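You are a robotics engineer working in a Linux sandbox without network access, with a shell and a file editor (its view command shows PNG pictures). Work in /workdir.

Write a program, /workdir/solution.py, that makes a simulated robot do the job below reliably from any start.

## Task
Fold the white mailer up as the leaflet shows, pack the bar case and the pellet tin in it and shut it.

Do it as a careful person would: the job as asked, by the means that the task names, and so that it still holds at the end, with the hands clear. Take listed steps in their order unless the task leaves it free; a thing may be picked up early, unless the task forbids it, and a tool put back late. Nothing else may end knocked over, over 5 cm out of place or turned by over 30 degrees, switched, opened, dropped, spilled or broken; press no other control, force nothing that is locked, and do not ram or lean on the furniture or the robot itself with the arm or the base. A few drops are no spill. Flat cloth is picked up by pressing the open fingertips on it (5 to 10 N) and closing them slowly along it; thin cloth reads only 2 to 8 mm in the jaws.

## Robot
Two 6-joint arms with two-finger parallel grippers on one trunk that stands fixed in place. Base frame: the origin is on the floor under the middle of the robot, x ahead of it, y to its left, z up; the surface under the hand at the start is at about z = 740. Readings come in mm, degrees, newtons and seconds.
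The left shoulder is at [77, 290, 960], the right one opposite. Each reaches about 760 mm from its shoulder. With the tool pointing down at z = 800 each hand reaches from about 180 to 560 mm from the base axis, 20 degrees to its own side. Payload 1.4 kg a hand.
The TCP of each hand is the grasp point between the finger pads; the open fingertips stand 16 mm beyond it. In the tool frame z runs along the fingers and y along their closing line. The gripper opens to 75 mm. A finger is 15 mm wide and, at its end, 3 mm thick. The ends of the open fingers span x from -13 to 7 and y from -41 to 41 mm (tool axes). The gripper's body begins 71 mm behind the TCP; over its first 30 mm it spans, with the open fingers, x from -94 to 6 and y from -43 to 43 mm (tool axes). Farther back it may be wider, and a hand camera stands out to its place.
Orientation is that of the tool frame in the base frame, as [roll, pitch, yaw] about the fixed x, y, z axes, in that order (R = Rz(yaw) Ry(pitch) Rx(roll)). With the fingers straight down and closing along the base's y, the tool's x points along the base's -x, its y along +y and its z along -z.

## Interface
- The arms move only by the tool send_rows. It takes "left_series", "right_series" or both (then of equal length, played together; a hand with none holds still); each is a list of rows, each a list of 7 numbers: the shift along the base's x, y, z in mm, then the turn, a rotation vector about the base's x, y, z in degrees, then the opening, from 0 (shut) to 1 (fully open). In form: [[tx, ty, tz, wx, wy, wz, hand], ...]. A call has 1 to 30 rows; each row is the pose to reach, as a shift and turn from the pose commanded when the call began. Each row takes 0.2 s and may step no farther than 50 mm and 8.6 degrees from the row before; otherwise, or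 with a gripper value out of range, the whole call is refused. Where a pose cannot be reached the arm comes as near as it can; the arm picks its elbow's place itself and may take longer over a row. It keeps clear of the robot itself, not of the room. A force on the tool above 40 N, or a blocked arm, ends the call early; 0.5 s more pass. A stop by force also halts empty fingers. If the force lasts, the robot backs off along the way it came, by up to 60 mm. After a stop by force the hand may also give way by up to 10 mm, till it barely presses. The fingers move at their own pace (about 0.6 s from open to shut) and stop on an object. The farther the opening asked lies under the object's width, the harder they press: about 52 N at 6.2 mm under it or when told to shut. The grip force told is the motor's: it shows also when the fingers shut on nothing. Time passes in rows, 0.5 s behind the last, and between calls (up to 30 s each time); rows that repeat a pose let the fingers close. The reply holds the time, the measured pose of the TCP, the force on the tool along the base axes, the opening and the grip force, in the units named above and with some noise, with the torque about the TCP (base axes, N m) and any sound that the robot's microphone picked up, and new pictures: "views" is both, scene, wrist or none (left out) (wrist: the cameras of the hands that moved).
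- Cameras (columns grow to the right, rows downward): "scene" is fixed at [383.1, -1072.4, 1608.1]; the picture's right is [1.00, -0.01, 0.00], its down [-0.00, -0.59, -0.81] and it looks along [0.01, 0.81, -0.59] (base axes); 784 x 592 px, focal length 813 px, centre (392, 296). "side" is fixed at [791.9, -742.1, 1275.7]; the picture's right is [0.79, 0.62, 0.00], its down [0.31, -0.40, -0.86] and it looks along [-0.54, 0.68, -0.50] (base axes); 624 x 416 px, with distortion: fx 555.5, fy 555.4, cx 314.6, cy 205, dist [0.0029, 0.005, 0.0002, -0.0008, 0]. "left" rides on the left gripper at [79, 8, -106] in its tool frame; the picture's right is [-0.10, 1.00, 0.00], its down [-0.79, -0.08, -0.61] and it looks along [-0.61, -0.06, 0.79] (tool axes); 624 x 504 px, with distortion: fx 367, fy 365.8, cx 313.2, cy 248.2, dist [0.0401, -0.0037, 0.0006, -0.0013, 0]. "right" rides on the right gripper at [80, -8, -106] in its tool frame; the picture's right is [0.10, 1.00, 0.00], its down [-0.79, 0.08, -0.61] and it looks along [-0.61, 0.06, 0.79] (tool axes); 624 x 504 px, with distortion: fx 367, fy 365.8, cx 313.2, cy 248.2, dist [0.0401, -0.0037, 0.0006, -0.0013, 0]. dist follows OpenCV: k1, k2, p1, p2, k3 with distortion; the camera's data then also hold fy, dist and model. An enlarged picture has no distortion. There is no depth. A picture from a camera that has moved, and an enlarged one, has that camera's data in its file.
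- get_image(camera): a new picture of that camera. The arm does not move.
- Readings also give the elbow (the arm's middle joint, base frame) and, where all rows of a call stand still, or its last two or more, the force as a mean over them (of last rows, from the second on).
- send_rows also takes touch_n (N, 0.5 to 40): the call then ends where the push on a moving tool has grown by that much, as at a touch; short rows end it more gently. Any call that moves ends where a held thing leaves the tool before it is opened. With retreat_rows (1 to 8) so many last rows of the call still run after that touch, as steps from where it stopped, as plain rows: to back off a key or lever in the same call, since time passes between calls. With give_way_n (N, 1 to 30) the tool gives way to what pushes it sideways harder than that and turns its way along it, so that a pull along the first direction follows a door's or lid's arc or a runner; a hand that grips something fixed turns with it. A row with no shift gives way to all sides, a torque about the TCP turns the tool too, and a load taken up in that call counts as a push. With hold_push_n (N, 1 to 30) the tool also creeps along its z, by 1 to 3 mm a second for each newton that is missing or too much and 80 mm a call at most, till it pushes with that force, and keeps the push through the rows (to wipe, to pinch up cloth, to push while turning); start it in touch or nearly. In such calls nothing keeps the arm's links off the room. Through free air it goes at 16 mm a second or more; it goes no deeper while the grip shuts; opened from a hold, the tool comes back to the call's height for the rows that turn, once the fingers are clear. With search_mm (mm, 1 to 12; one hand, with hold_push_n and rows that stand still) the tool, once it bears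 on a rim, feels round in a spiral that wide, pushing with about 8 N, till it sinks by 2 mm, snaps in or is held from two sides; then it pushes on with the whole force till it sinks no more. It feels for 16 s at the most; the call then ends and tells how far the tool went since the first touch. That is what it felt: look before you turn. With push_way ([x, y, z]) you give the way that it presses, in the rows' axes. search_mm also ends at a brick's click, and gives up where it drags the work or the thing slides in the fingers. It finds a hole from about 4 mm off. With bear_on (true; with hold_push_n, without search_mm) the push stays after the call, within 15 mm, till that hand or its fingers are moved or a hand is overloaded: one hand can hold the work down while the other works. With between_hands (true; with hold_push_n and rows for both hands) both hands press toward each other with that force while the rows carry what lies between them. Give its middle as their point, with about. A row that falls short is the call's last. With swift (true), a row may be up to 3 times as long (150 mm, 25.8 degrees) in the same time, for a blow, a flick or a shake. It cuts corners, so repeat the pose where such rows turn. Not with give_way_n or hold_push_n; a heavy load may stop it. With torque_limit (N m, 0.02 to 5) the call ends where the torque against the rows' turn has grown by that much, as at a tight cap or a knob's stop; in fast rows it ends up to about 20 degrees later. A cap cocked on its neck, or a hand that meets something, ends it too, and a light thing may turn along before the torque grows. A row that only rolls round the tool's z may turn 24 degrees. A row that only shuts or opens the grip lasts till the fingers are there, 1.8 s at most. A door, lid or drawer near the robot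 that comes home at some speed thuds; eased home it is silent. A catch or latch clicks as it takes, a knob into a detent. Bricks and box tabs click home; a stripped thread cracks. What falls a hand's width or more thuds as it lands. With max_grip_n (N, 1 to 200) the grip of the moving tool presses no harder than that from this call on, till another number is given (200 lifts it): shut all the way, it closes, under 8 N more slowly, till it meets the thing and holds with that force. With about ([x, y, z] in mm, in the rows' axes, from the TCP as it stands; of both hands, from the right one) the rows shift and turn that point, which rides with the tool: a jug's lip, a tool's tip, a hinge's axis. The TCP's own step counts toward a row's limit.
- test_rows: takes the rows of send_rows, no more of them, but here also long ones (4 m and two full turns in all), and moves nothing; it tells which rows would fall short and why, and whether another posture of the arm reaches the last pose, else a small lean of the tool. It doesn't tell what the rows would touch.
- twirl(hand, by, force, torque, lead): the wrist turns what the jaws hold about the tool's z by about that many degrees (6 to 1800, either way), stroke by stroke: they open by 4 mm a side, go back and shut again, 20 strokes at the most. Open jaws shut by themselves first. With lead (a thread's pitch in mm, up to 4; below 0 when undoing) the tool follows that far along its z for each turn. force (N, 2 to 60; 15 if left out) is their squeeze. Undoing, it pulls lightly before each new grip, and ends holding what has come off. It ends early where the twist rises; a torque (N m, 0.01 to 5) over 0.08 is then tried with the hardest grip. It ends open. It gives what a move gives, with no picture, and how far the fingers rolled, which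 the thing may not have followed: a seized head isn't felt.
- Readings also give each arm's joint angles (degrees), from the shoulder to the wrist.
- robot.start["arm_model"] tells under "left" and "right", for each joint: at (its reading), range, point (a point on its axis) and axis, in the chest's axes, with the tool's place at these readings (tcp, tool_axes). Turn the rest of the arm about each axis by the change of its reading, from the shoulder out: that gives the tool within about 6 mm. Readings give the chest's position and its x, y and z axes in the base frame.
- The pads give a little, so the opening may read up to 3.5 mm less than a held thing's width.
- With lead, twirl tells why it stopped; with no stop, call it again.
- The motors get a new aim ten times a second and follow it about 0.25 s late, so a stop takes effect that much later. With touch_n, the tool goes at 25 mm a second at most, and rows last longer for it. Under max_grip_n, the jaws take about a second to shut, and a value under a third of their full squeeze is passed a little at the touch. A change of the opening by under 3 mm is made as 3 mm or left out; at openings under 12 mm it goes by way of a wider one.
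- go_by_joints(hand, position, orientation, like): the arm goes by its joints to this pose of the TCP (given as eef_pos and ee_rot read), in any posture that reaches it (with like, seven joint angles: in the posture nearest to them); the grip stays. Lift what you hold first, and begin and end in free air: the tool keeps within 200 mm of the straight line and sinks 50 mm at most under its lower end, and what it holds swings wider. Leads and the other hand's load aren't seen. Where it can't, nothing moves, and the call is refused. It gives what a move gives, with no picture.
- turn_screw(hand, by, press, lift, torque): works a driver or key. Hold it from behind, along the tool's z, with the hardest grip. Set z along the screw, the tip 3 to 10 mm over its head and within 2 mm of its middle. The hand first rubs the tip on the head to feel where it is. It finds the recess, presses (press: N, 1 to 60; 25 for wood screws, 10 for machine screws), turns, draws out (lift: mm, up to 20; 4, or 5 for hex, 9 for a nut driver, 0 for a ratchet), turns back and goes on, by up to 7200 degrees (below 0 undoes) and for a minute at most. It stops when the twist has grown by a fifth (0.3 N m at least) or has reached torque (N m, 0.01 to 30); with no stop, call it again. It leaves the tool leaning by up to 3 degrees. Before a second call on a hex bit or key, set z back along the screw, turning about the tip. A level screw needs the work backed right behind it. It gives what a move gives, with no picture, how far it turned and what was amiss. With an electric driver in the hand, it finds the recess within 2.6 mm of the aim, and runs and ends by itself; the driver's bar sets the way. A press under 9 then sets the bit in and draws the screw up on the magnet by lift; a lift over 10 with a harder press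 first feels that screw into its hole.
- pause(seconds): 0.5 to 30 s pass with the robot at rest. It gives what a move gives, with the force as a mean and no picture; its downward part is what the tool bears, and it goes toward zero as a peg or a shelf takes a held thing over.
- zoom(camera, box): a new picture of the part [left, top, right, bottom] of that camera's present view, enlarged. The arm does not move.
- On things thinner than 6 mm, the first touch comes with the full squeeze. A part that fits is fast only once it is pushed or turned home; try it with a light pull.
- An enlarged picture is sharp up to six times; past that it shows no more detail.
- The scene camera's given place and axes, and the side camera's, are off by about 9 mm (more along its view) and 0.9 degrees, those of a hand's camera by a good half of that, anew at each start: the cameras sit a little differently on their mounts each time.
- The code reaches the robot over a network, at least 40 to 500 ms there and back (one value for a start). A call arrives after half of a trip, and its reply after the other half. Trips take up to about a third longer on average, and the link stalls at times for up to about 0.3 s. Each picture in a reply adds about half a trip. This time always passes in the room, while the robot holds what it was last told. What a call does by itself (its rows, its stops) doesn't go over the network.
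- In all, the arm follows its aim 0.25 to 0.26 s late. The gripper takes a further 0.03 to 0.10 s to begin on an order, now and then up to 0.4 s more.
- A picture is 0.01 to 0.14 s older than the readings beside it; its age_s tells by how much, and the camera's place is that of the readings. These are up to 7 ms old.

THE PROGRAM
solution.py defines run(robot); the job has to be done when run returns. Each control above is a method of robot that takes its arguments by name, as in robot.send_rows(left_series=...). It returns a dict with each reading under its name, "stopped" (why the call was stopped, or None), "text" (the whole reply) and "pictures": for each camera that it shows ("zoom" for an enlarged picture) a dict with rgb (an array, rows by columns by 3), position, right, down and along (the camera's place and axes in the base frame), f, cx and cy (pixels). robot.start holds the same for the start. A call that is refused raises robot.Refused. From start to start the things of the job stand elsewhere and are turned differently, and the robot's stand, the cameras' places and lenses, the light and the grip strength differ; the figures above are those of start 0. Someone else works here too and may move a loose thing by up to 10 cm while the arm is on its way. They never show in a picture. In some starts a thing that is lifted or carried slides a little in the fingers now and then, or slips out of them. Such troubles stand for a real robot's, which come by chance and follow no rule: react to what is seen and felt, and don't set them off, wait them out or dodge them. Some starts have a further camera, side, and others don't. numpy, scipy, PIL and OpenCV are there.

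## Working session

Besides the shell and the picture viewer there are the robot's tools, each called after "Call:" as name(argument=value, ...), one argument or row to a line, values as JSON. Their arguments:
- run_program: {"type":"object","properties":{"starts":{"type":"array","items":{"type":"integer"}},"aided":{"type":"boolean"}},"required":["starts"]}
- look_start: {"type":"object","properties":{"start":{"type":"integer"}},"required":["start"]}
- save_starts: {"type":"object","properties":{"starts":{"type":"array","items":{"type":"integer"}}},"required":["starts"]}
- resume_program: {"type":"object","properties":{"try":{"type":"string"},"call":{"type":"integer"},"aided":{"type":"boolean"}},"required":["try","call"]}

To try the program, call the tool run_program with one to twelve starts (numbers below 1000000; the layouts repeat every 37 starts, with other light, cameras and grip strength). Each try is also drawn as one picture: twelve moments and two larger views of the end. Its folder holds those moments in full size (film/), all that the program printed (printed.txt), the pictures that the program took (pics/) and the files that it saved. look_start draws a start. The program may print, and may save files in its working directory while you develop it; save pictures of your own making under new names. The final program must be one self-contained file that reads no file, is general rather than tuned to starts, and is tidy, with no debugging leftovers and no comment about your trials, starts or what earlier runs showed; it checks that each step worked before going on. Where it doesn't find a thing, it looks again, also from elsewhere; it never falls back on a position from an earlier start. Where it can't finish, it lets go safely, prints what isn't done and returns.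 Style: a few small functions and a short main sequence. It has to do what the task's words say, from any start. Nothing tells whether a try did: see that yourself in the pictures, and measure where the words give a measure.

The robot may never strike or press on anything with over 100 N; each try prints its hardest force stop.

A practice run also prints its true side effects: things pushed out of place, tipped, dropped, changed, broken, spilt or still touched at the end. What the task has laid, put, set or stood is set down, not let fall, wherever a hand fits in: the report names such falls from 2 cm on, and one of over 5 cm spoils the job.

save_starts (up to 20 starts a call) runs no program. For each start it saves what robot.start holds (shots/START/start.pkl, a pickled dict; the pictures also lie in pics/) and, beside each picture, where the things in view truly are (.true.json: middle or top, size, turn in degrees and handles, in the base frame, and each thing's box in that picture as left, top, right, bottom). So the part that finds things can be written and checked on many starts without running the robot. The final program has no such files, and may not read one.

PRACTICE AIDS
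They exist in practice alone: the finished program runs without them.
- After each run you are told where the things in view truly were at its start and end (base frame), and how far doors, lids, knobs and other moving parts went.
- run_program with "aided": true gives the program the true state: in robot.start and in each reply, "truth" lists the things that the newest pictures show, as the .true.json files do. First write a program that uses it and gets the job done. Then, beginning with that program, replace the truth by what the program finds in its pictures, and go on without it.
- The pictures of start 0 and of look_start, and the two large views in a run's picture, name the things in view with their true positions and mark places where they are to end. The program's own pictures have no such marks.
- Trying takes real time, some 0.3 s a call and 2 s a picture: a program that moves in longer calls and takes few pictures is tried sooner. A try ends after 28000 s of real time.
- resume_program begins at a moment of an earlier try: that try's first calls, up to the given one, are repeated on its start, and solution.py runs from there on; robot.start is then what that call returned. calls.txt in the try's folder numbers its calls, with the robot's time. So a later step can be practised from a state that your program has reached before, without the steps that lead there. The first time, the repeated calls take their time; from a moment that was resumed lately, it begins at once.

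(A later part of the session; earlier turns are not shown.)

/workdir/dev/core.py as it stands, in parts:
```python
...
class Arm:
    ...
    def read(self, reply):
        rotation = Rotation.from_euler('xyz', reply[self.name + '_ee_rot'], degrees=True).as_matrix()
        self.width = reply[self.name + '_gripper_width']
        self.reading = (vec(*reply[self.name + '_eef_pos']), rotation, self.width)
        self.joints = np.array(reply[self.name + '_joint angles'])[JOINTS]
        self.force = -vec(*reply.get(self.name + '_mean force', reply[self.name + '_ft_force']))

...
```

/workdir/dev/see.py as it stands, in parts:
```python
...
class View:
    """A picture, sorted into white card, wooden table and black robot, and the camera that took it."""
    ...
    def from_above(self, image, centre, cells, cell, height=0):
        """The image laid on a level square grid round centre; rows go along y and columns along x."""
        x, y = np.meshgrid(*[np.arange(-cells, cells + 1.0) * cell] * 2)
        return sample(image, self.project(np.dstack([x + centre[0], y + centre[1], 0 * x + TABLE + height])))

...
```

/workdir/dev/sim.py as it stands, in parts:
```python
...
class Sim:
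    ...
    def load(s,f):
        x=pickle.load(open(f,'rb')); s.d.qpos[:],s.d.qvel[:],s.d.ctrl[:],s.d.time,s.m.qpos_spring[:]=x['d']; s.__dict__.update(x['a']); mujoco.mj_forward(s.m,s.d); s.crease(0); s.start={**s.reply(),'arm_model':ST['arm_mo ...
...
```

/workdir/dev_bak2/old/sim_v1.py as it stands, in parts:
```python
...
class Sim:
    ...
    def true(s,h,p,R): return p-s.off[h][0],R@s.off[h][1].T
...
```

```bash
cd /workdir/runs; for s in 14; do echo "--- $s"; cat 030_start$s/status.txt | sed -n '/do(rig,2)/,/do(rig,9)/p' | cut -c1-220; done; for s in 0 3; do echo "--- $s"; cat 030_start$s/status.txt | sed -n '/do(rig,7)/,/do(rig,9)/p' | cut -c1-220; done
```

```text
--- 14
== 49 do(rig,2)
pushed: at402,-29,0 | L -1,269,1 e -1,-6,1 F -2,-10,-3 | R -5,16,-2 e -5,-4,-5 F 1,0,-22
carried: lid47 TF8 | L -3,215,122 e -3,2,-4 F 2,-7,-4
gap: lid16 TF1 | L 1,230,161 e 1,4,-1 F -0,-1,1 | R -0,21,65 e -0,1,2 F 1,-0,0
tipped: at401,-27,-1 tilt13 lid13 | L -2,166,4 e -2,1,1 F 0,-0,-7 | R 36,-138,5 e 1,1,0 F 2,-1,-1
dropped: at401,-27,0 tilt6 | L -0,23,61 e -0,1,-2 F 0,-1,1 | R 35,-94,5 e 0,2,1 F -1,1,0
held: tilt1 FW14 ROW1 LOW1 BW1 | L -1,26,3 e -1,4,-0 F -0,-2,-23 | R 36,-97,-0 e 1,-1,-5 F -0,0,3
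swept 143 6.2: RFE-7 FW139 ROW-0 LOW0 BW0 LFE-7 | R 35,-15,31 e -0,-4,6 F 3,6,-8
held: RFE-50 FW152 LFE-50 | R 34,-12,26 e -1,-1,-1 F -0,6,-12
front free: RFE-26 FW91 LFE-26 | L -1,83,94 e 1,1,1 F -3,1,1 | R 40,-141,133 e 3,0,1 F 1,-1,-1
seen: box 407,-35,358 FW91 lid14 RFE-25 LFE-26 | | R 6,-108,254 e 1,1,-1 F -1,-0,1
== 73 do(rig,3)
lid up: FW81 BW11 lid54 | L 1,156,108 e 1,4,2 F 1,-3,-2 | R -3,-21,-2 e -3,-2,-5 F -0,0,-22
under: at401,-28,0 BW4 lid52 | L 1,118,12 e 1,6,4 F 0,-3,-1
swept 141 10.2: LBE-9 BW140 lid-40 RBE-9 TF-1 | L 0,5,42 e 0,-3,16 F 4,-7,-12
held: LBE-29 FW80 BW147 lid-53 RBE-29 | L -0,2,39 e -0,-7,11 F 2,-7,-16
back free: LBE-14 BW84 lid-21 RBE-14 | R 0,-19,113 e 0,-0,0 F -1,1,0
astray ['LLW', 'lid'] 356 364: | R 3,-104,255 e -2,-0,-0 F -0,-0,1
seen: box 407,-36,358 FW80 BW84 lid-15 RFE-25 RBE-13 LFE-26 LBE-13 |
== 92 do(rig,4)
gripped: at401,-27,0 FW89 BW82 | L -0,-59,26 e -0,-0,-3 F 0,-0,-0 w2
carried: box 360,0,270 FW80 BW84 lid-15 RFE-25 RBE-13 LFE-26 LBE-13 | at349,10,-88 tilt3 FW87 ROW1 | L 0,-57,28 e 0,1,-1 F 0,-0,-0 w2
seen: box 358,4,271 FW87 BW81 lid-22 RFE-25 RBE-15 LFE-25 LBE-14 | tilt0 BW81
== 101 do(rig,5)
ear: RFE172 FW80 ROW0 | L -38,-1,6 e -3,-4,3 F 2,3,-20 | R 61,-48,18 e -2,-12,-2 F -1,-2,1
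ear: RFE88 BW68 RBE159 | R 61,47,25 e -1,9,3 F 0,2,-1
seen: box 358,3,271 FW80 BW68 lid-22 RFE89 RBE82 LFE-25 LBE-15 | RBE81
== 113 do(rig,6)
ear: FW74 LFE172 | L -62,-51,21 e 0,-13,-1 F 0,-1,-0 | R 35,-1,3 e -0,-4,0 F -0,1,-16
trouble: LBE-10 LFE88 | L -122,98,5 e 0,0,0 F -1,-0,2 | R 34,1,6 e 0,0,0 F -1,0,-2
seen: box 356,3,270 FW74 BW73 lid-22 RFE90 RBE82 LFE89 LBE-11 | at348,10,-88 BW73
ear: LBE160 BW71 | L -60,47,26 e 3,7,2 F -0,-0,0 | R 36,-2,3 e 1,-5,-0 F -0,1,-15
seen: box 356,3,270 FW74 BW72 lid-23 RFE90 RBE82 LFE89 LBE82 | LBE81
== 135 do(rig,7)
under: at341,20,-86 FW86 ROW4 RWT3 RIW3 BW72 | L -50,-64,29 e -10,-7,-4 F 2,2,-18 w2 | R 207,-14,1 e 4,1,-4 F -3,-1,0
righted: at340,20,-86 tilt4 FW89 ROW9 RWT1 LOW1 RIW1 BW92 lid-13 RLW4 | R 99,64,107 e -1,-2,-2 F -2,-2,-0
under: at341,20,-87 tilt0 FW86 ROW10 BW86 lid-15 RLW2 | R 205,-18,9 e 3,-3,-1 F -0,-0,1
up: ROW76 RWT7 RIW6 BW83 RBE87 | R 103,-16,105 e -1,-1,-2 F -1,0,0
over: ROW88 RWT91 RIW50 BW84 RBE89 | R 62,-8,45 e 1,-3,-3 F 1,0,-2
pinched: at341,16,-87 RFE90 ROW90 RWT68 RIW112 RLW1 | L -46,-64,28 e -6,-7,-4 F 1,0,-14 w2 | R 87,-8,22 e -6,-3,-1 F 2,0,-3 w9
  ~ heard: click, click
dragged: RWT80 RIW100 | R 90,-13,9 e -4,-8,-14 F 3,-0,-18 w10
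opened: FW87 BW87 | R 93,-11,9 e 0,-6,-6 F 0,0,0 w45
seen: box 350,9,271 FW87 BW89 lid-18 RFE90 RBE82 ROW86 RWT68 RIW84 LFE89 LBE82 | at341,15,-87 FW88 LOW0 BW88
== 165 do(rig,8)
under: at334,13,-88 tilt2 LOW6 LWT4 LIW4 lid-18 | L -205,-18,3 e -1,-3,-2 F 1,-1,2 | R 45,-65,25 e 5,-8,-7 F 1,0,-13 w2
up: LBE88 LOW81 LWT7 LIW6 | L -101,-17,107 e 4,-2,0 F 1,-1,-1
over: tilt0 FW87 LOW88 LWT85 LIW55 | L -64,-10,43 e -4,-5,-5 F -1,0,-2
pinched: at334,14,-87 LBE90 LOW90 LWT69 LIW111 LFE90 | L -90,-7,18 e 3,-2,-5 F -0,0,-3 w8 | R 43,-65,25 e 3,-8,-7 F 0,0,-13 w2
  ~ heard: click, click
dragged: LWT81 LIW99 | L -93,-8,16 e 1,-3,-7 F -1,-0,-17 w9
opened: tilt2 FW88 LIW98 | L -90,-1,18 e 4,4,3 F -1,-0,0 w45
seen: box 342,7,271 FW89 BW90 lid-20 RFE90 RBE83 ROW87 RWT66 RIW84 LFE89 LBE82 LOW87 LWT81 LIW86 | at332,14,-87 tilt0 FW89 BW89 | R 135,22,249 e 1,-2,-6 F -0,0,1
== 188 do(rig,9)
--- 0
== 132 do(rig,7)
under: at358,1,-89 FW86 ROW2 RWT2 RIW2 | L -47,-62,30 e -7,-5,-2 F 2,1,-16 w2 | R 209,-12,2 e 6,3,-3 F -4,-1,-1
righted: FW88 ROW7 RWT1 BW92 lid-10 RIW1 RLW4 | R 100,61,107 e -0,-3,-2 F -0,-2,0
under: FW86 ROW8 BW86 lid-12 RLW2 | R 205,-15,11 e 2,0,-0 F -2,-0,1
up: RFE88 ROW77 RWT7 BW85 RIW6 RBE87 | R 102,-16,109 e -3,-1,3 F -2,1,-1
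over: ROW89 RWT98 BW86 RIW42 RBE91 | R 62,-8,45 e 2,-3,-3 F 0,1,-3
pinched: at358,-3,-90 RFE90 ROW90 RWT69 RIW111 | L -43,-60,31 e -3,-3,-2 F 1,1,-16 w2 | R 89,-7,22 e -5,-2,-2 F 1,1,-3 w8
  ~ heard: click, click
dragged: RWT81 RIW100 | R 91,-11,12 e -3,-6,-12 F 2,-1,-17 w9
opened: FW87 BW87 RIW99 RLW1 | R 92,-7,13 e -1,-2,-3 F -0,0,-0 w45
seen: box 357,-2,270 FW87 BW89 lid-16 RFE85 RBE85 ROW87 RWT68 RIW84 LFE88 LBE85 | at358,-4,-90 FW88 BW88 lid-14
== 162 do(rig,8)
under: at354,-7,-91 LOW5 LWT4 LIW4 | L -205,-16,5 e -1,-1,-0 F 1,0,0 | R 44,-64,30 e 4,-8,-3 F -1,1,-15 w2
up: LBE88 LOW80 LWT7 LIW6 | L -102,-14,107 e 3,1,1 F 1,-1,1
over: FW87 LOW87 LWT84 LIW50 LFE89 | L -67,-5,49 e -7,0,0 F -2,0,-5
pinched: at355,-5,-90 LBE90 FW86 LOW90 LWT74 LIW106 | L -91,-5,24 e 2,0,1 F -1,0,-3 w8
  ~ heard: click, click
dragged: LWT81 LIW99 | L -93,-10,13 e 0,-5,-10 F -1,-0,-19 w9
opened: at354,-5,-90 FW88 BW89 LIW98 | L -95,-7,13 e -2,-2,-3 F 0,-0,0 w45
seen: box 351,-3,270 FW89 BW90 lid-17 RFE83 RBE84 ROW88 RWT66 RIW84 LFE86 LBE85 LOW87 LWT81 LIW86 | at353,-5,-90 FW89 | R 137,23,254 e 2,0,-1 F -1,1,0
== 185 do(rig,9)
--- 3
== 125 do(rig,7)
under: at344,17,-87 FW86 ROW4 RWT3 RIW2 | L -47,-63,31 e -7,-7,-2 F 3,1,-18 w2 | R 208,-13,5 e 5,2,-0 F -2,1,0
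righted: tilt3 FW89 lid-14 LOW1 BW92 RLW4 ROW8 RWT1 RIW1 | R 99,63,110 e -1,-3,1 F -0,-1,0
under: tilt0 FW86 lid-16 BW86 RLW2 ROW9 | R 204,-15,10 e 2,0,-1 F -2,-1,1
up: BW84 ROW79 RWT7 RBE88 RIW6 | R 100,-13,110 e -5,2,4 F -0,-1,-1
over: BW86 RFE92 ROW89 RWT95 RBE92 RIW38 | R 63,-7,50 e 2,-2,2 F 0,-0,-3
pinched: at345,14,-88 LOW0 RLW1 RFE90 ROW90 RWT69 RBE90 RIW111 | L -44,-62,31 e -4,-5,-2 F 2,1,-17 w2 | R 88,-5,24 e -5,-0,0 F 1,0,-3 w8
  ~ heard: click, click
dragged: RWT81 RIW99 | R 90,-10,16 e -3,-5,-7 F 1,-0,-19 w9
opened: FW87 BW87 RIW98 | R 92,-7,16 e -1,-2,1 F 0,-0,-1 w45
seen: box 352,6,-90 FW88 BW88 lid-19 RFE90 RBE84 ROW86 RWT69 RIW84 LFE90 LBE82 | at345,13,-88 FW88 BW88
== 155 do(rig,8)
under: at338,8,-88 tilt2 lid-18 LOW4 LWT4 LIW3 | L -205,-18,4 e -2,-3,-1 F 3,-1,0 | R 46,-66,26 e 6,-9,-6 F -2,-1,-15 w2
up: at338,7,-88 LOW78 LWT7 LBE88 LIW6 | L -101,-15,108 e 3,0,1 F -0,-2,-0
over: tilt0 FW87 LOW86 LWT80 LIW54 | L -64,-5,51 e -3,0,2 F -0,-0,-4
  ~ heard: click, click
pinched: at337,12,-87 FW86 LOW90 LBE90 LIW100 | L -89,-6,22 e 4,-1,-2 F -1,0,-1 w9 | R 43,-64,26 e 3,-7,-6 F 1,-1,-10 w2
dragged: | L -93,-8,17 e 1,-3,-6 F -1,-0,-18 w9
opened: tilt2 FW88 BW89 LIW99 | L -90,-5,16 e 4,0,0 F 0,-0,-0 w45
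astray ['BW', 'FW', 'LFE', 'lid'] 318 315: at336,12,-87 tilt0 FW89 LLW-1 | R 139,18,252 e 3,-0,-3 F -0,-0,1
seen: box 343,4,-89 FW89 BW89 lid-21 RFE90 RBE84 ROW87 RWT66 RIW84 LFE90 LBE83 LOW86 LWT72 LIW85 | | R 137,25,252 e 3,-0,-3 F -0,-0,1
== 178 do(rig,9)
```

```bash
cd /workdir/dev; cat sim.py | head -150; cat rt.py; ls /workdir/shots | wc -l
```

```text
"""local replica (development only)"""
import numpy as np, mujoco, pickle, cv2, os
from scipy.spatial.transform import Rotation as Rot
from scipy.spatial import ConvexHull
from kin import Kin, IDX
A=lambda *a: np.array(a,float)
ST=pickle.load(open('/workdir/shots/24/start.pkl','rb'))
Q0=A(0,0,90,0,90,0)
def S(v,k=1e-3): return ' '.join(f'{x*k:.6g}' for x in np.ravel(v))
def mir(p,s): return [(s*x,y) for x,y in p]
def fl(p,s): return [(x,s*y) for x,y in p]
EAR=[(95,57.5),(141,57.5),(145,61.5),(145,97.5),(120,111.5),(95,113)]
WING=[(87,118.5),(97,120.5),(110,127.5),(122,138.5),(139,162.5),(139,195.5),(87,213.5)]
TUCK=[(82.5,219.5),(82.5,250),(80.6,259.6),(75.2,267.7),(67,273.1),(57.5,275)]
R_=lambda x0,x1,y0,y1:[(x0,y0),(x1,y0),(x1,y1),(x0,y1)]
PAN={'base':(None,None,None,[R_(-98.2,98.2,-54,54)],0),
 'front wall':('base',(0,-54),(-1,0),[[(-95,-54),(-95,-115),(-11,-115),(-7.8,-107.2),(-7.8,-54)],[(95,-54),(95,-115),(11,-115),(7.8,-107.2),(7.8,-54)],[(-7.8,-54),(-7.8,-107.2),(0,-104),(0,-54)],[(7.8,-54),(7.8,-107.2),(0,-104),(0,-54)]],190),'back wall':('base',(0,54),(1,0),[R_(-95,95,54,115)],190),
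 'lid':('back wall',(0,115),(1,0),[R_(-87,87,115,219.5)],174),'tuck flap':('lid',(0,219.5),(1,0),[TUCK+mir(TUCK,-1)[::-1]],165)}
for n,s in(('right',1),('left',-1)):
    ax=(0,-s)
    PAN[n+' front ear']=('front wall',(95*s,-85),ax,[mir(fl(EAR,-1),s)],56); PAN[n+' back ear']=('back wall',(95*s,85),ax,[mir(EAR,s)],56)
    PAN[n+' outer wall']=('base',(98.2*s,0),ax,[mir(R_(98.2,159.3,-55.5,55.5),s)],108)
    PAN[n+' wall top']=(n+' outer wall',(159.3*s,0),ax,[mir(R_(159.3,166.1,-52,52),s)],104)
    PAN[n+' inner wall']=(n+' wall top',(166.1*s,0),ax,[mir([(166.1,-51.5),(225,-48.7),(225,48.7),(166.1,51.5)],s)],103)
    PAN[n+' lid wing']=('lid',(86.8*s,166),ax,[mir(WING,s)],95)
WALLS=('front wall','back wall')
HINGES=[k for k in PAN if k!='base']
def build(box,case,tin,mu,muf,edge):
    meshes=[]
    def mesh(v):
        meshes.append(f'<mesh name="m{len(meshes)}" vertex="{S(v)}"/>'); return f'm{len(meshes)-1}'
    def panel(n):
        par,piv,ax,polys,L=PAN[n]; s=f'<body name="{n}" gravcomp=".95">' if par else f'<body name="{n}" gravcomp=".95" pos="{S([box[0],box[1],741.5])}" euler="0 0 {box[2]}"><freejoint/>'
        if par: s+=f'<joint name="{n}" pos="{S([*piv,0])}" axis="{ax[0]} {ax[1]} 0" range="-120 {143 if n in WALLS else 168 if 'wing' in n else 155}" armature="5e-5" damping="{L*6e-5}" frictionloss="{L*0.8e-4}"/>'
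        for i,p in enumerate(polys): s+=f'<geom class="card" name="{n}{i or ""}" type="mesh" mesh="{mesh([(x,y,z) for x,y in p for z in(-1.5,1.5)])}"/>'
        return s+''.join(panel(k) for k in PAN if PAN[k][0]==n)+'</body>'
    arms='';act='';eq=''
    for h in('left','right'):
        k=Kin(ST['arm_model'][h]); p,R,J,pts,axs=k.fk(Q0,True); T=lambda *v:p+R@A(*v); y=pts[0][1]
        G=lambda t,a,b,r,n,c='.2 .2 .2 1':f'<geom class="arm" name="{h} {n}" type="{t}" fromto="{S(a)} {S(b)}" size="{r/1000}" rgba="{c}"/>'
        B=lambda n,x,y_,z:f'<geom class="arm" name="{h} {n}" type="mesh" mesh="{mesh([T(a,b,c) for a in x for b in y_ for c in z])}"/>'
        geoms=['',G('capsule',pts[1],pts[2],35,'upper','.8 .8 .8 1'),G('capsule',pts[2]+A(50,0,60),pts[3],30,'fore','.8 .8 .8 1'),
          G('cylinder',A(399,y,1320),A(399,y,1378),30,'j5')+G('cylinder',A(325,y-35,1284),A(325,y+35,1284),32,'j4'),G('cylinder',A(372,y,1284),A(425,y,1284),29,'j6'),
          G('cylinder',T(-44,0,-135),T(-44,0,-90),29,'body')+B('rail',(-88,6),(-43,43),(-90,-74))+B('stick',(-20,80),(-4,4),(-122,-114))+B('camera',(76,102),(-20,20),(-128,-102))]
        mass=[(0.2,pts[1]),(1.4,(pts[1]+pts[2])/2),(1.0,(pts[2]+pts[3])/2),(.45,A(385,y,1330)),(.4,A(400,y,1284)),(.6,T(-40,0,-95))]
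        s=''
        for i in range(6):
            s+=f'<body name="{h}{i}" gravcomp="1"><inertial pos="{S(mass[i][1])}" mass="{mass[i][0]}" diaginertia="{S([mass[i][0]*(6e-3 if i in(1,2) else 6e-4)]*3,1)}"/><joint name="{h}{i}" pos="{S(pts[i])}" axis="{S(axs[i],1)}" armature="{.03 if i<3 else .004}" damping="{5 if i<3 else 1.0}" frictionloss="{[.45,.5,.5,.08,.06,.05][i]}" solreffriction="0.005 1" solimpfriction="0.99 0.999 0.001"/>'+geoms[i]
            act+=f'<position name="{h}{i}" joint="{h}{i}" kp="{[80,80,80,12,10,10][i]}"/>'
        s+=f'<site name="{h}" pos="{S(p)}" xyaxes="{S(R[:,0],1)} {S(R[:,1],1)}"/>'
        for f in(1,-1):
            def sl(z,x0,i,o): return [T(x,f*yy,z) for x in(x0,7) for yy in(i,o)]
            parts=[sl(16,-4,0,3)+sl(-10,-28,0,6.5),sl(-10,-28,0,6.5)+sl(-48,-63,1.7,17),sl(-48,-63,1.7,17)+sl(-62,-94,2.5,21)+sl(-74,-94,2.5,21)]
            s+=f'<body name="{h}f{f}" gravcomp="1"><inertial pos="{S(T(-20,f*10,-40))}" mass=".07" diaginertia="1e-4 1e-4 1e-4"/><joint name="{h}f{f}" type="slide" axis="{S(R[:,1]*f,1)}" armature="1" damping="100" range="-0.002 0.0376"/>'+''.join(f'<geom class="finger" name="{h} finger{f} {j}" type="mesh" mesh="{mesh(v)}"/>' for j,v in enumerate(parts))+'</body>'
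        eq+=f'<joint joint1="{h}f1" joint2="{h}f-1" solref="0.004 1" solimp=".99 .999 .001"/>'
        act+=f'<position name="{h}g" joint="{h}f1" kp="16000" forcerange="-60 60"/>'
        arms+=s+'</body>'*6
    xml=f'''<mujoco><option timestep="0.002" integrator="implicitfast" cone="elliptic" impratio="50"/>
<default><geom solref="0.006 1" solimp="0.97 0.99 0.001" friction="1 0.005 0.0001"/>
<default class="card"><geom density="3000" priority="1" friction="{mu} 0.001 0.0001" rgba=".95 .95 .95 1" contype="1" conaffinity="7" solimp="0.97 0.99 0.001"/></default>
<default class="arm"><geom contype="2" conaffinity="0" rgba=".25 .25 .25 1"/></default>
<default class="finger"><geom contype="2" conaffinity="0" priority="2" friction="{muf} 0.002 0.0001" rgba=".35 .35 .4 1" solimp="0.99 0.998 0.001"/></default></default>
<asset>{''.join(meshes)}</asset><worldbody>
<geom name="table" type="box" pos="{S([edge+350,0,720])}" size=".35 .8 .02" rgba=".8 .6 .35 1" contype="1" conaffinity="0" friction=".5"/>
<geom name="table2" type="box" pos="{S([edge+350,0,720])}" size=".35 .8 .02" rgba=".8 .6 .35 1" contype="0" conaffinity="2" priority="3" friction="1" solimp="0.99 0.998 0.001" solref="0.004 1"/>
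<geom name="platform" type="box" pos="0 0 .86" size=".135 .45 .035" rgba=".1 .1 .1 1" contype="0" conaffinity="0"/>
{panel_xml}{arms}
<body name="bar case" pos="{S([*case[:2],748.5])}" euler="0 0 {case[2]}"><freejoint/><geom name="bar case" type="box" size=".063 .0215 .0085" mass=".1" rgba=".1 .3 .7 1" contype="1" conaffinity="7" friction=".5"/></body>
<body name="pellet tin" pos="{S([*tin[:2],748.5])}"><freejoint/><geom name="pellet tin" type="cylinder" size=".026 .0085" mass=".05" rgba=".6 .6 .65 1" contype="1" conaffinity="7" friction=".5"/></body>
</worldbody><contact>{''.join(f'<exclude body1="{n} outer wall" body2="{n} inner wall"/>' +f'<exclude body1="base" body2="{n} front ear"/><exclude body1="base" body2="{n} back ear"/>' for n in('left','right'))}</contact><equality>{eq}</equality><actuator>{act}</actuator></mujoco>''' if (panel_xml:=panel('base')) else ''
    return xml
class Refused(Exception): pass
class Sim:
    Refused=Refused; free=()
    def __init__(s,box=(345,-67,-90),case=(400,430,0),tin=(400,-430),mu=.5,muf=.55,edge=150,err=0,seed=0,my=1.25e-3):
        s.m=m=mujoco.MjModel.from_xml_string(build(box,case,tin,mu,muf,edge)); s.d=d=mujoco.MjData(m); rs=np.random.RandomState(seed)
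        s.H=('left','right'); s.kin={h:Kin(ST['arm_model'][h]) for h in s.H}
        s.qa={h:[m.joint(f'{h}{i}').qposadr[0] for i in range(6)] for h in s.H}; s.ua={h:[m.actuator(f'{h}{i}').id for i in range(6)] for h in s.H}
        s.off={h:rs.randn(6)*err*A(1,1,1,2.2,2.2,2.2) for h in s.H}; s.mount={h:rs.randn(6)*err*A(3.5,3.5,3.5,.4,.4,.4) for h in s.H}; s.rs=rs; s.shots=[]
        s.hj=[m.joint(n).id for n in HINGES]; s.hq=m.jnt_qposadr[s.hj]; s.My=A(*[PAN[n][4] for n in HINGES])*my; s.tmax=np.zeros(len(HINGES)); s.creep=np.zeros(len(HINGES))
        s.cmd={}; s.q={}; s.w={}; s.latched={}; s.frames=[]; s.every=None; s.notes=set(); s.fmax=0; s.watch=True
        for h in s.H:
            s.q[h]=np.array(ST[h+'_joint angles'])[IDX]; d.qpos[s.qa[h]]=d.ctrl[s.ua[h]]=np.radians(s.q[h]-Q0); s.w[h]=75.
            for f in(1,-1): d.joint(f'{h}f{f}').qpos=.0375
            d.actuator(h+'g').ctrl=.0375; s.cmd[h]=s.kin[h].fk(s.q[h]-s.off[h])
        s.crease(0); mujoco.mj_forward(m,d); s.faces=None; s.start={**s.reply(),'arm_model':ST['arm_model']}; s.start['pictures']={'scene':s.picture('scene')}
    def picture(s,c):
        N=lambda M:Rot.from_matrix(np.array(M).T).as_matrix()
        if c=='scene': p=tp=A(383,-1072,1608); R=tR=N([[1,-.01,0],[0,-.59,-.81],[.01,.81,-.59]]); f,size=813,(784,592); tp=p+A(8,10,-6)
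        else:
            g=1 if c=='left' else -1; mp=A(79.5,8*g,-106); mR=N([[-.1*g,1,0],[-.79,-.08*g,-.61],[-.61,-.06*g,.79]]); f,size=367,(624,504)
            q=np.degrees(s.d.qpos[s.qa[c]])+Q0; a,B=s.kin[c].fk(q-s.off[c]); p,R=a+B@mp,B@mR; a,B=s.kin[c].fk(q); tp,tR=a+B@(mp+mR@s.mount[c][:3]),B@mR@Rot.from_rotvec(np.radians(s.mount[c][3:])).as_matrix()
        im=s.draw(tp,tp+tR[:,2],f,size,-tR[:,1],hide=(c+' camera',c+' stick'),real=True)[...,::-1]; s.shots=s.shots[-7:]+[im]
        return dict(rgb=np.clip(im+s.rs.randn(*im.shape)*2,0,255).astype(np.uint8),position=list(p),right=list(R[:,0]),down=list(R[:,1]),along=list(R[:,2]),f=f,cx=size[0]/2,cy=size[1]/2)
    def set_hinges(s,**k):
        for n,a in k.items():
            i=HINGES.index(n.replace('_',' ')); s.d.qpos[s.hq[i]]=s.m.qpos_spring[s.hq[i]]=np.radians(a); s.tmax[i]=abs(a)/.55+8
        s.crease(0); mujoco.mj_forward(s.m,s.d)
    def crease(s,dt):
        m,d=s.m,s.d; th=np.degrees(d.qpos[s.hq]); s.tmax=np.maximum(s.tmax,abs(th)); rg=np.interp(s.tmax,(12,18,35,70,180),(12,13.5,24,37,84)); tp=np.degrees(m.qpos_spring[s.hq])
        rev=np.maximum(12,.9*rg); e=th-tp; load=e>.5*rg
        dc=np.where(load,(.12*rg-s.creep)*dt/15,0); s.creep=np.where(load,s.creep+dc,s.creep*np.exp(-dt/2)); tp=tp+dc
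        tp=np.clip(tp,th-rg,th+rev); m.qpos_spring[s.hq]=np.radians(tp); m.jnt_stiffness[s.hj]=s.My*np.interp(s.tmax,(14,35),(1.25,.9))/np.radians(rg)
        b=d.body('base'); Rb=b.xmat.reshape(3,3); d.qfrc_applied[:]=0
        for n,sg in(('right',1),('left',-1)):
            w=d.body(n+' inner wall'); P=w.xpos+w.xmat.reshape(3,3)@A(sg*.225,0,0); loc=Rb.T@(P-b.xpos)*1000; gap=A(sg*91.4,0,2.2)-loc
            if abs(gap[0])<2 and abs(gap[2])<4.5: s.latched.setdefault(n,d.time)
            if n in s.latched:
                for part in('outer wall','wall top','inner wall'):
                    i=HINGES.index(n+' '+part); m.qpos_spring[s.hq[i]]=np.radians(89.7); m.jnt_stiffness[s.hj[i]]=min(6,.3+3*(d.time-s.latched[n]))
    def run(s,T,path=None):
        m,d=s.m,s.d; t0=d.time
        while d.time<t0+T-1e-6:
            for h in s.H:
                if path and h in path:
                    Q=path[h]; u=np.clip((d.time-t0-.17)/.2,0,len(Q)-1); i=min(int(u),len(Q)-2); v=Q[i]+(u-i)*(Q[i+1]-Q[i])
                    d.ctrl[s.ua[h]]=np.radians(v[:6]-Q0); s.w[h]=v[6]
                a=d.actuator(h+'g'); a.ctrl=a.ctrl+np.clip((s.w[h] if s.w[h]>.5 else -3)/2000-a.ctrl,-.0625*.006,.0625*.006)
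            n=3
            for _ in range(3//n): mujoco.mj_step(m,d,n); s.crease(.002*n)
            k=int(d.time/.1)
            if k!=getattr(s,'k',0):
                s.k=k
                if s.watch and k%2==0: s.check()
                if s.every and k%int(s.every*10)==0: s.snap()
    def check(s):
        m,d=s.m,s.d
        if not hasattr(s,'pairs'):
            g=lambda h:[i for i in range(m.ngeom) if m.geom(i).name.startswith(h+' ') and m.geom_contype[i]==2]
            s.G={h:g(h) for h in s.H}; s.plat=m.geom('platform').id; s.pairs=True; s.near={}
        def dist(a,b,key):
            if np.linalg.norm(d.geom_xpos[a]-d.geom_xpos[b])-m.geom_rbound[a]-m.geom_rbound[b]>.03: return
            x=mujoco.mj_geomDistance(m,d,a,b,.04,None)*1000
            if 0!=x<22 and x<s.near.get(key,(99,))[0]: s.near[key]=(round(x),round(d.time,1),m.geom(a).name,m.geom(b).name)
        for a in s.G['left']:
            for b in s.G['right']: dist(a,b,'hands')
        for h in s.H:
            for a in s.G[h][2:]: dist(a,s.plat,h+' platform')
        for c in d.contact:
            a,b=sorted((m.geom(c.geom1).name,m.geom(c.geom2).name),key=lambda n:m.geom(n).contype[0]!=2)
            if m.geom(a).contype[0]==2 and ((f:=a.split()[0] in s.free) or not a.endswith((' 0',' 1'))): s.notes.add('SWING '*f+a.replace('-1','').replace('finger1','finger')+' x '+b)
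    def report(s):
        r=[*sorted(s.notes),*getattr(s,'near',{}).items()]; s.notes=set(); s.near={}; return r
    def angles(s): return dict(zip(HINGES,np.degrees(s.d.qpos[s.hq])))
    def truth(s):
        T=[]
        for n,b in(('white mailer','base'),('bar case',)*2,('pellet tin',)*2):
            B=s.d.body(b); R=B.xmat.reshape(3,3); T.append(dict(name=n,centre=list(np.round(B.xpos*1000)),yaw=float(np.round(np.degrees(np.arctan2(R[1,0],R[0,0])))),tilt=float(np.round(np.degrees(np.arccos(min(1,R[2,2])))))))
        return T+[dict(name='white mailer '+n,now=round(float(a),1)) for n,a in s.angles().items()]
    def reply(s,**k):
"""rt.py <in state|x,y,yaw[,hinge=..]> <out state> 'steps' [view] : replica run"""
import sys,time
from sim import *
from sim import HINGES as SH
import sim
exec(''.join(open(f).read() for f in('core.py','model.py','see.py','moves.py','steps.py','job.py','debug.py','x.py')))
exec(open('devrun.py').read().split('class LogRobot')[0])
a=sys.argv
import re; a[3]=re.sub(r'(\d+)\.\.(\d+)',lambda m:';'.join(f'do(rig,{i})' for i in range(int(m[1]),int(m[2])+1)),a[3])
if ',' in a[1]:
    b,h=eval(f'(lambda *a,**k:(a,k))({a[1]})'); s=Sim(box=b,case=(380,480,100),tin=(380,-480),edge=min(b[0]-130,270),err=0.05,seed=1); s.set_hinges(**h); rig=Rig(s); rig.belief.values[:3]=b
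    rig.belief.spread*=.01; rig.parked={CASE.name:vec(380,480,0),TIN.name:vec(380,-480,0)}
    for k,v in h.items(): rig.belief.values[3+HINGES.index(k.replace('_',' '))]=v
    rig.swing(*[(x,watch_aim(rig,x)) for x in rig.arms])
else:
    s=Sim(edge=230,err=0.05,seed=1); s.load(f'/tmp/{a[1]}.sim'); rig=restore(s,open(f'/tmp/{a[1]}.rig','rb').read())
s.views=eval(a[4]) if len(a)>4 else [((-520,0,200),(0,0,60))]; L,R=rig.arms
try:
    for x in a[3].split(';'): eval(x.strip() if '(' in x else x.strip()+'(rig)')
except Failed as e: print('FAILED',e)
finally:
    s.snap('end'); s.film(4,n=16); s.save(f'/tmp/{a[2]}.sim'); open(f'/tmp/{a[2]}.rig','wb').write(dump(rig))
37
```

```bash
cd /workdir/dev; export OMP_NUM_THREADS=1; cat > te.py <<'E'
import pickle,glob,json
exec(''.join(open(f).read() for f in('core.py','model.py','see.py')))
ims=[]
for s in sorted(int(p.split('/')[-1]) for p in glob.glob('/workdir/shots/*')):
    st=pickle.load(open(f'/workdir/shots/{s}/start.pkl','rb')); v=View(st['pictures']['scene'])
    w=v.from_above(v.wood,(450,0),200,3)
    out=[]
    for y in(-480,-380,480):
        rows=w[int(200+y/3)-8:int(200+y/3)+8].mean(0); xs=np.nonzero(np.convolve(rows>.6,np.ones(8),'valid')==8)[0]
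        out.append((int(450+(xs[0]-200)*3),int(450+(xs[-1]+8-200)*3)) if len(xs) else None)
    print(s,out,end=' | ' if s%2==0 else '\n')
    if s in(8,25,14,0): ims.append(np.uint8(v.from_above(v.rgb,(450,0),200,3))[::-1])
cv2.imwrite('/tmp/m.png',np.hstack(ims)[...,::-1])
E
python3 te.py
```

```text
0 [(174, 864), (171, 903), (162, 705)] | 1 [(270, 888), (273, 828), None]
2 [(261, 768), (261, 732), (255, 387)] | 3 [(252, 474), (252, 660), (240, 900)]
4 [(291, 1050), (288, 1008), None] | 5 [(102, 858), (201, 858), (216, 489)]
6 [(273, 744), (123, 672), (126, 231)] | 7 [None, None, (153, 852)]
8 [(324, 984), (324, 846), None] | 9 [(246, 624), (246, 954), (381, 903)]
10 [(192, 504), (180, 837), (279, 912)] | 11 [(612, 879), (537, 882), (429, 795)]
12 [(471, 951), (339, 903), None] | 13 [(228, 918), (156, 918), (159, 699)]
14 [(198, 687), (198, 756), (192, 531)] | 15 [(618, 969), (243, 972), (576, 774)]
16 [(330, 936), (297, 858), (363, 564)] | 17 [(261, 1008), (261, 1011), (591, 912)]
18 [(234, 834), (234, 756), None] | 19 [None, (573, 807), (225, 993)]
20 [None, (537, 858), (222, 978)] | 21 [(204, 870), (165, 912), (162, 798)]
22 [(168, 765), (171, 705), None] | 23 [(564, 1011), (525, 1032), (273, 1038)]
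24 [(174, 708), (171, 633), None] | 25 [(285, 351), (285, 522), (282, 858)]
26 [(510, 786), (225, 897), (204, 945)] | 27 [(282, 588), (279, 687), (264, 801)]
28 [None, (162, 315), (147, 693)] | 29 [None, None, (171, 681)]
30 [(336, 1053), (336, 999), (423, 1053)] | 31 [(189, 462), (189, 678), (201, 882)]
32 [(225, 255), (225, 453), (225, 855)] | 33 [(333, 888), (192, 891), (195, 894)]
34 [(201, 759), (162, 828), (204, 894)] | 35 [(351, 888), (303, 783), None]
36 [None, (621, 798), (663, 696)] | 
```

View /tmp/m.png

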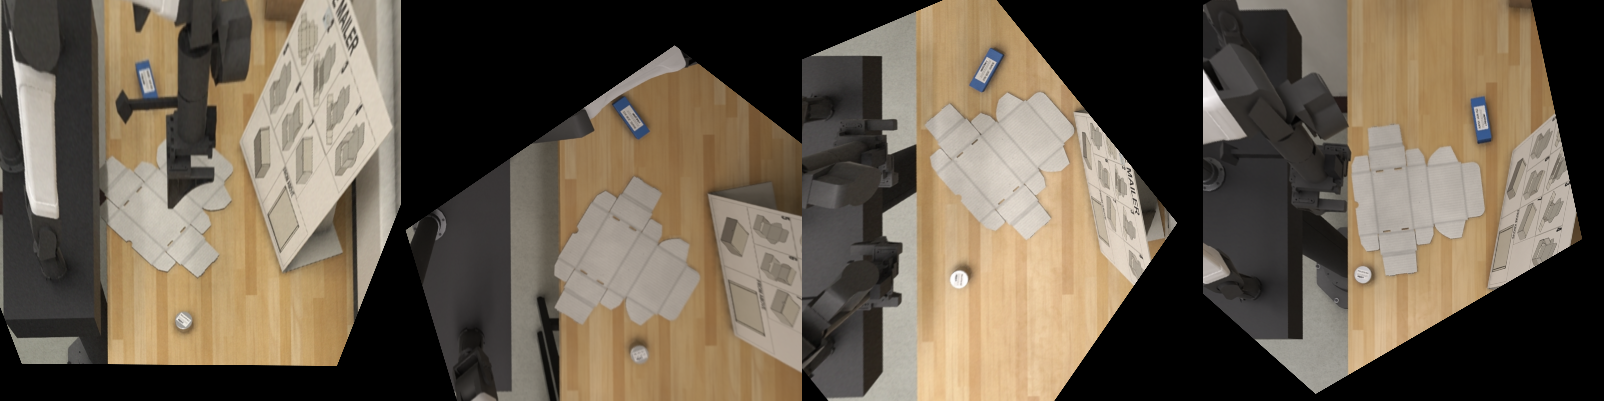

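```bash
cd /workdir/dev; export OMP_NUM_THREADS=1; ls ../shots/30/pics; python3 - <<'E'
import json,glob
j=json.load(open(glob.glob('/workdir/shots/30/pics/*scene.true.json')[0]))
j=j if isinstance(j,list) else j.get('things',j)
for x in j:
    if 'mailer ' not in x['name']: print(x)
E
cat > te.py <<'E'
import pickle,glob,json
exec(''.join(open(f).read() for f in('core.py','model.py','see.py')))
ims=[]
for s in sorted(int(p.split('/')[-1]) for p in glob.glob('/workdir/shots/*')):
    st=pickle.load(open(f'/workdir/shots/{s}/start.pkl','rb')); v=View(st['pictures']['scene'])
    im=np.uint8(v.from_above(v.rgb,(500,0),100,5))[::-1].copy()
    for x in(300,400): im[::6,int(100+(x-500)/5)]=(255,0,0)
    cv2.putText(im,str(s),(2,14),0,.5,(0,255,0)); ims.append(im)
ims+=[ims[0]*0]*3
cv2.imwrite('/tmp/m.png',np.vstack([np.hstack(ims[i:i+8]) for i in range(0,40,8)])[...,::-1])
E
python3 te.py
```

```text
000_left.json
000_left.png
000_left.true.json
000_right.json
000_right.png
000_right.true.json
000_scene.json
000_scene.png
000_scene.true.json
000_side.json
000_side.png
000_side.true.json
{'name': 'white mailer', 'centre': [458.0, 61.0, 741.0], 'size': [196.0, 108.0, 3.0], 'yaw': -119.0, 'tilt': 0, 'foot_top_z': [740.0, 743.0], 'box': [413, 291, 550, 390]}
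{'name': 'bar case', 'centre': [624.0, 416.0, 748.0], 'size': [126.0, 43.0, 17.0], 'yaw': -138.0, 'tilt': 0, 'foot_top_z': [740.0, 757.0], 'box': [226, 457, 331, 520]}
{'name': 'pellet tin', 'centre': [681.0, -180.0, 748.0], 'size': [52.0, 52.0, 17.0], 'yaw': -73.0, 'tilt': 0, 'foot_top_z': [740.0, 757.0], 'box': [390, 202, 418, 225]}
```

View /tmp/m.png

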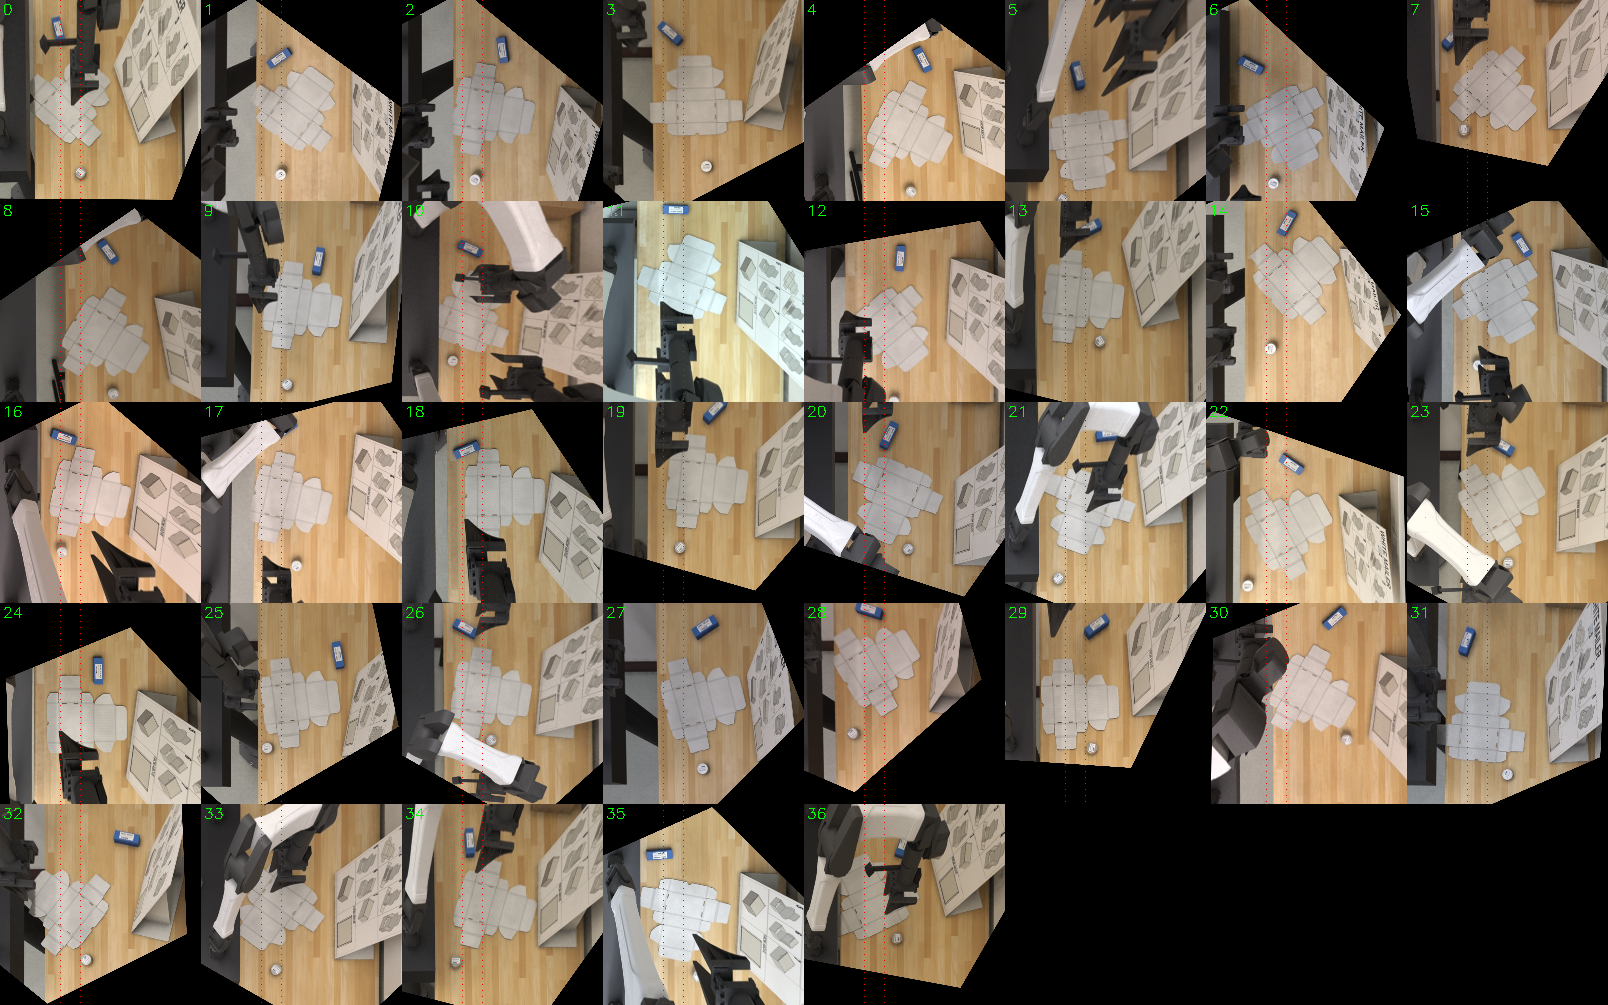

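```bash
cd /workdir/dev; cat lg.py; python3 - <<'E'
import pickle,numpy as np
for s,n in((8,188),(32,168)):
    log=pickle.load(open(f'/workdir/runs/030_start{s}/log.pkl','rb'))[0]
    for name,k,r,i in log:
        if i>=n:
            print(i,name,{a:(len(b) if 'series' in a else b) for a,b in k.items()},*[f"{h[0]} {np.round(r[h+'_eef_pos'])} {np.round(r[h+'_joint angles'])[[0,1,3,4,5,6]]} w{r[h+'_gripper_width']:.0f}" for h in('left','right')])
    print([l for l in r['text'].split('\n') if not l.startswith(('left_','right_','chest','truth'))][:6])
E
```

```text
"""lg.py try from to : readings of a try"""
import pickle,sys,numpy as np
L=pickle.load(open(f'/workdir/runs/{sys.argv[1]}/log.pkl','rb'))[0]
for n,k,r,c in L:
    if int(sys.argv[2])<=c<=int(sys.argv[3]) and n=='send_rows':
        print(c,*[f"{h[0]} {np.round(r[h+'_eef_pos'])} w{r[h+'_gripper_width']} g{r[h+'_grip_force']} F{np.round(r[h+'_ft_force'])}" for h in('left','right') if h+'_series' in k],{a:b for a,b in k.items() if 'series' not in a} or '')
188 send_rows {'left_series': 3} l [317. 115. 825.] [ 36.  16. 123.  29.  98.  35.] w69 r [274. -68. 774.] [ 47.  19. 135.   6.  80. -39.] w3
189 send_rows {'right_series': 1} l [315. 116. 825.] [ 36.  16. 123.  29.  98.  35.] w69 r [268. -71. 770.] [ 49.  18. 140.   0.  84. -38.] w3
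190 send_rows {'left_series': 7} l [319. 103. 813.] [ 37.  19. 122.  26.  99.  36.] w73 r [267. -72. 770.] [ 49.  18. 140.  -0.  84. -38.] w3
191 send_rows {'left_series': 3} l [316. 114. 826.] [ 36.  16. 122.  29.  98.  35.] w70 r [267. -72. 770.] [ 49.  18. 140.  -0.  84. -38.] w3
192 send_rows {'left_series': 2, 'max_grip_n': 200} l [316. 116. 826.] [ 35.  16. 122.  30.  98.  35.] w75 r [267. -72. 770.] [ 49.  18. 140.   0.  84. -38.] w3
193 send_rows {'left_series': 4} l [307. 117. 883.] [ 37.   8. 118.  41.  99.  36.] w75 r [267. -72. 769.] [ 49.  18. 140.   0.  84. -38.] w3
194 send_rows {'right_series': 2, 'max_grip_n': 200} l [307. 117. 882.] [ 37.   8. 118.  41.  99.  36.] w75 r [247. -93. 761.] [ 50.  18. 141.   4.  84. -38.] w23
195 send_rows {'right_series': 7} l [307. 117. 883.] [ 37.   8. 118.  41.  99.  36.] w75 r [ 234. -118.  866.] [ 48.  -4. 135.  35.  83. -40.] w23
196 send_rows {'left_series': 13, 'right_series': 13} l [ 363.  173. 1008.] [ 25.  11.  85.  78.  80. -65.] w75 r [ 332. -175.  995.] [ 29.  13.  86.  82.  86. -56.] w75
['clock: 428.3', "left joints allow a turn about the tool's z of: [50.0, -190.0]", "right joints allow a turn about the tool's z of: [180.0, -60.0]"]
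168 send_rows {'right_series': 3} l [289.  20. 798.] [ 50.  18. 133.   0.  78. -44.] w2 r [ 349. -124.  829.] [ 33.  18. 120.  27. 102.  30.] w70
169 send_rows {'left_series': 1} l [284.  20. 798.] [ 52.  16. 137.  -5.  82. -43.] w2 r [ 349. -124.  829.] [ 33.  18. 120.  27. 102.  30.] w70
170 send_rows {'right_series': 7} l [284.  20. 798.] [ 52.  16. 137.  -6.  82. -43.] w2 r [ 348. -119.  819.] [ 34.  20. 120.  25. 102.  30.] w75
171 send_rows {'right_series': 3} l [284.  20. 798.] [ 52.  16. 137.  -6.  82. -43.] w2 r [ 349. -122.  827.] [ 33.  18. 120.  26. 101.  30.] w70
172 send_rows {'left_series': 2, 'max_grip_n': 200} l [271.  38. 781.] [ 53.  18. 139.  -4.  83. -43.] w22 r [ 349. -122.  827.] [ 33.  18. 120.  26. 101.  30.] w70
173 send_rows {'left_series': 7} l [252.  69. 866.] [ 52.  -2. 134.  24.  82. -44.] w22 r [ 348. -122.  827.] [ 33.  18. 120.  27. 101.  30.] w70
174 send_rows {'right_series': 2, 'max_grip_n': 200} l [252.  69. 866.] [ 52.  -2. 134.  24.  82. -44.] w22 r [ 349. -122.  831.] [ 33.  18. 119.  27. 101.  30.] w74
175 send_rows {'right_series': 4} l [252.  69. 866.] [ 52.  -2. 134.  24.  82. -44.] w22 r [ 333. -123.  885.] [ 35.  10. 116.  40. 101.  31.] w74
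176 send_rows {'left_series': 13, 'right_series': 13} l [374. 151. 987.] [ 29.  14.  86.  73.  84. -65.] w74 r [ 391. -171. 1011.] [ 25.  15.  80.  77.  84. -67.] w74
['clock: 429.4', "left joints allow a turn about the tool's z of: [50.0, -190.0]", "right joints allow a turn about the tool's z of: [190.0, -50.0]"]
```

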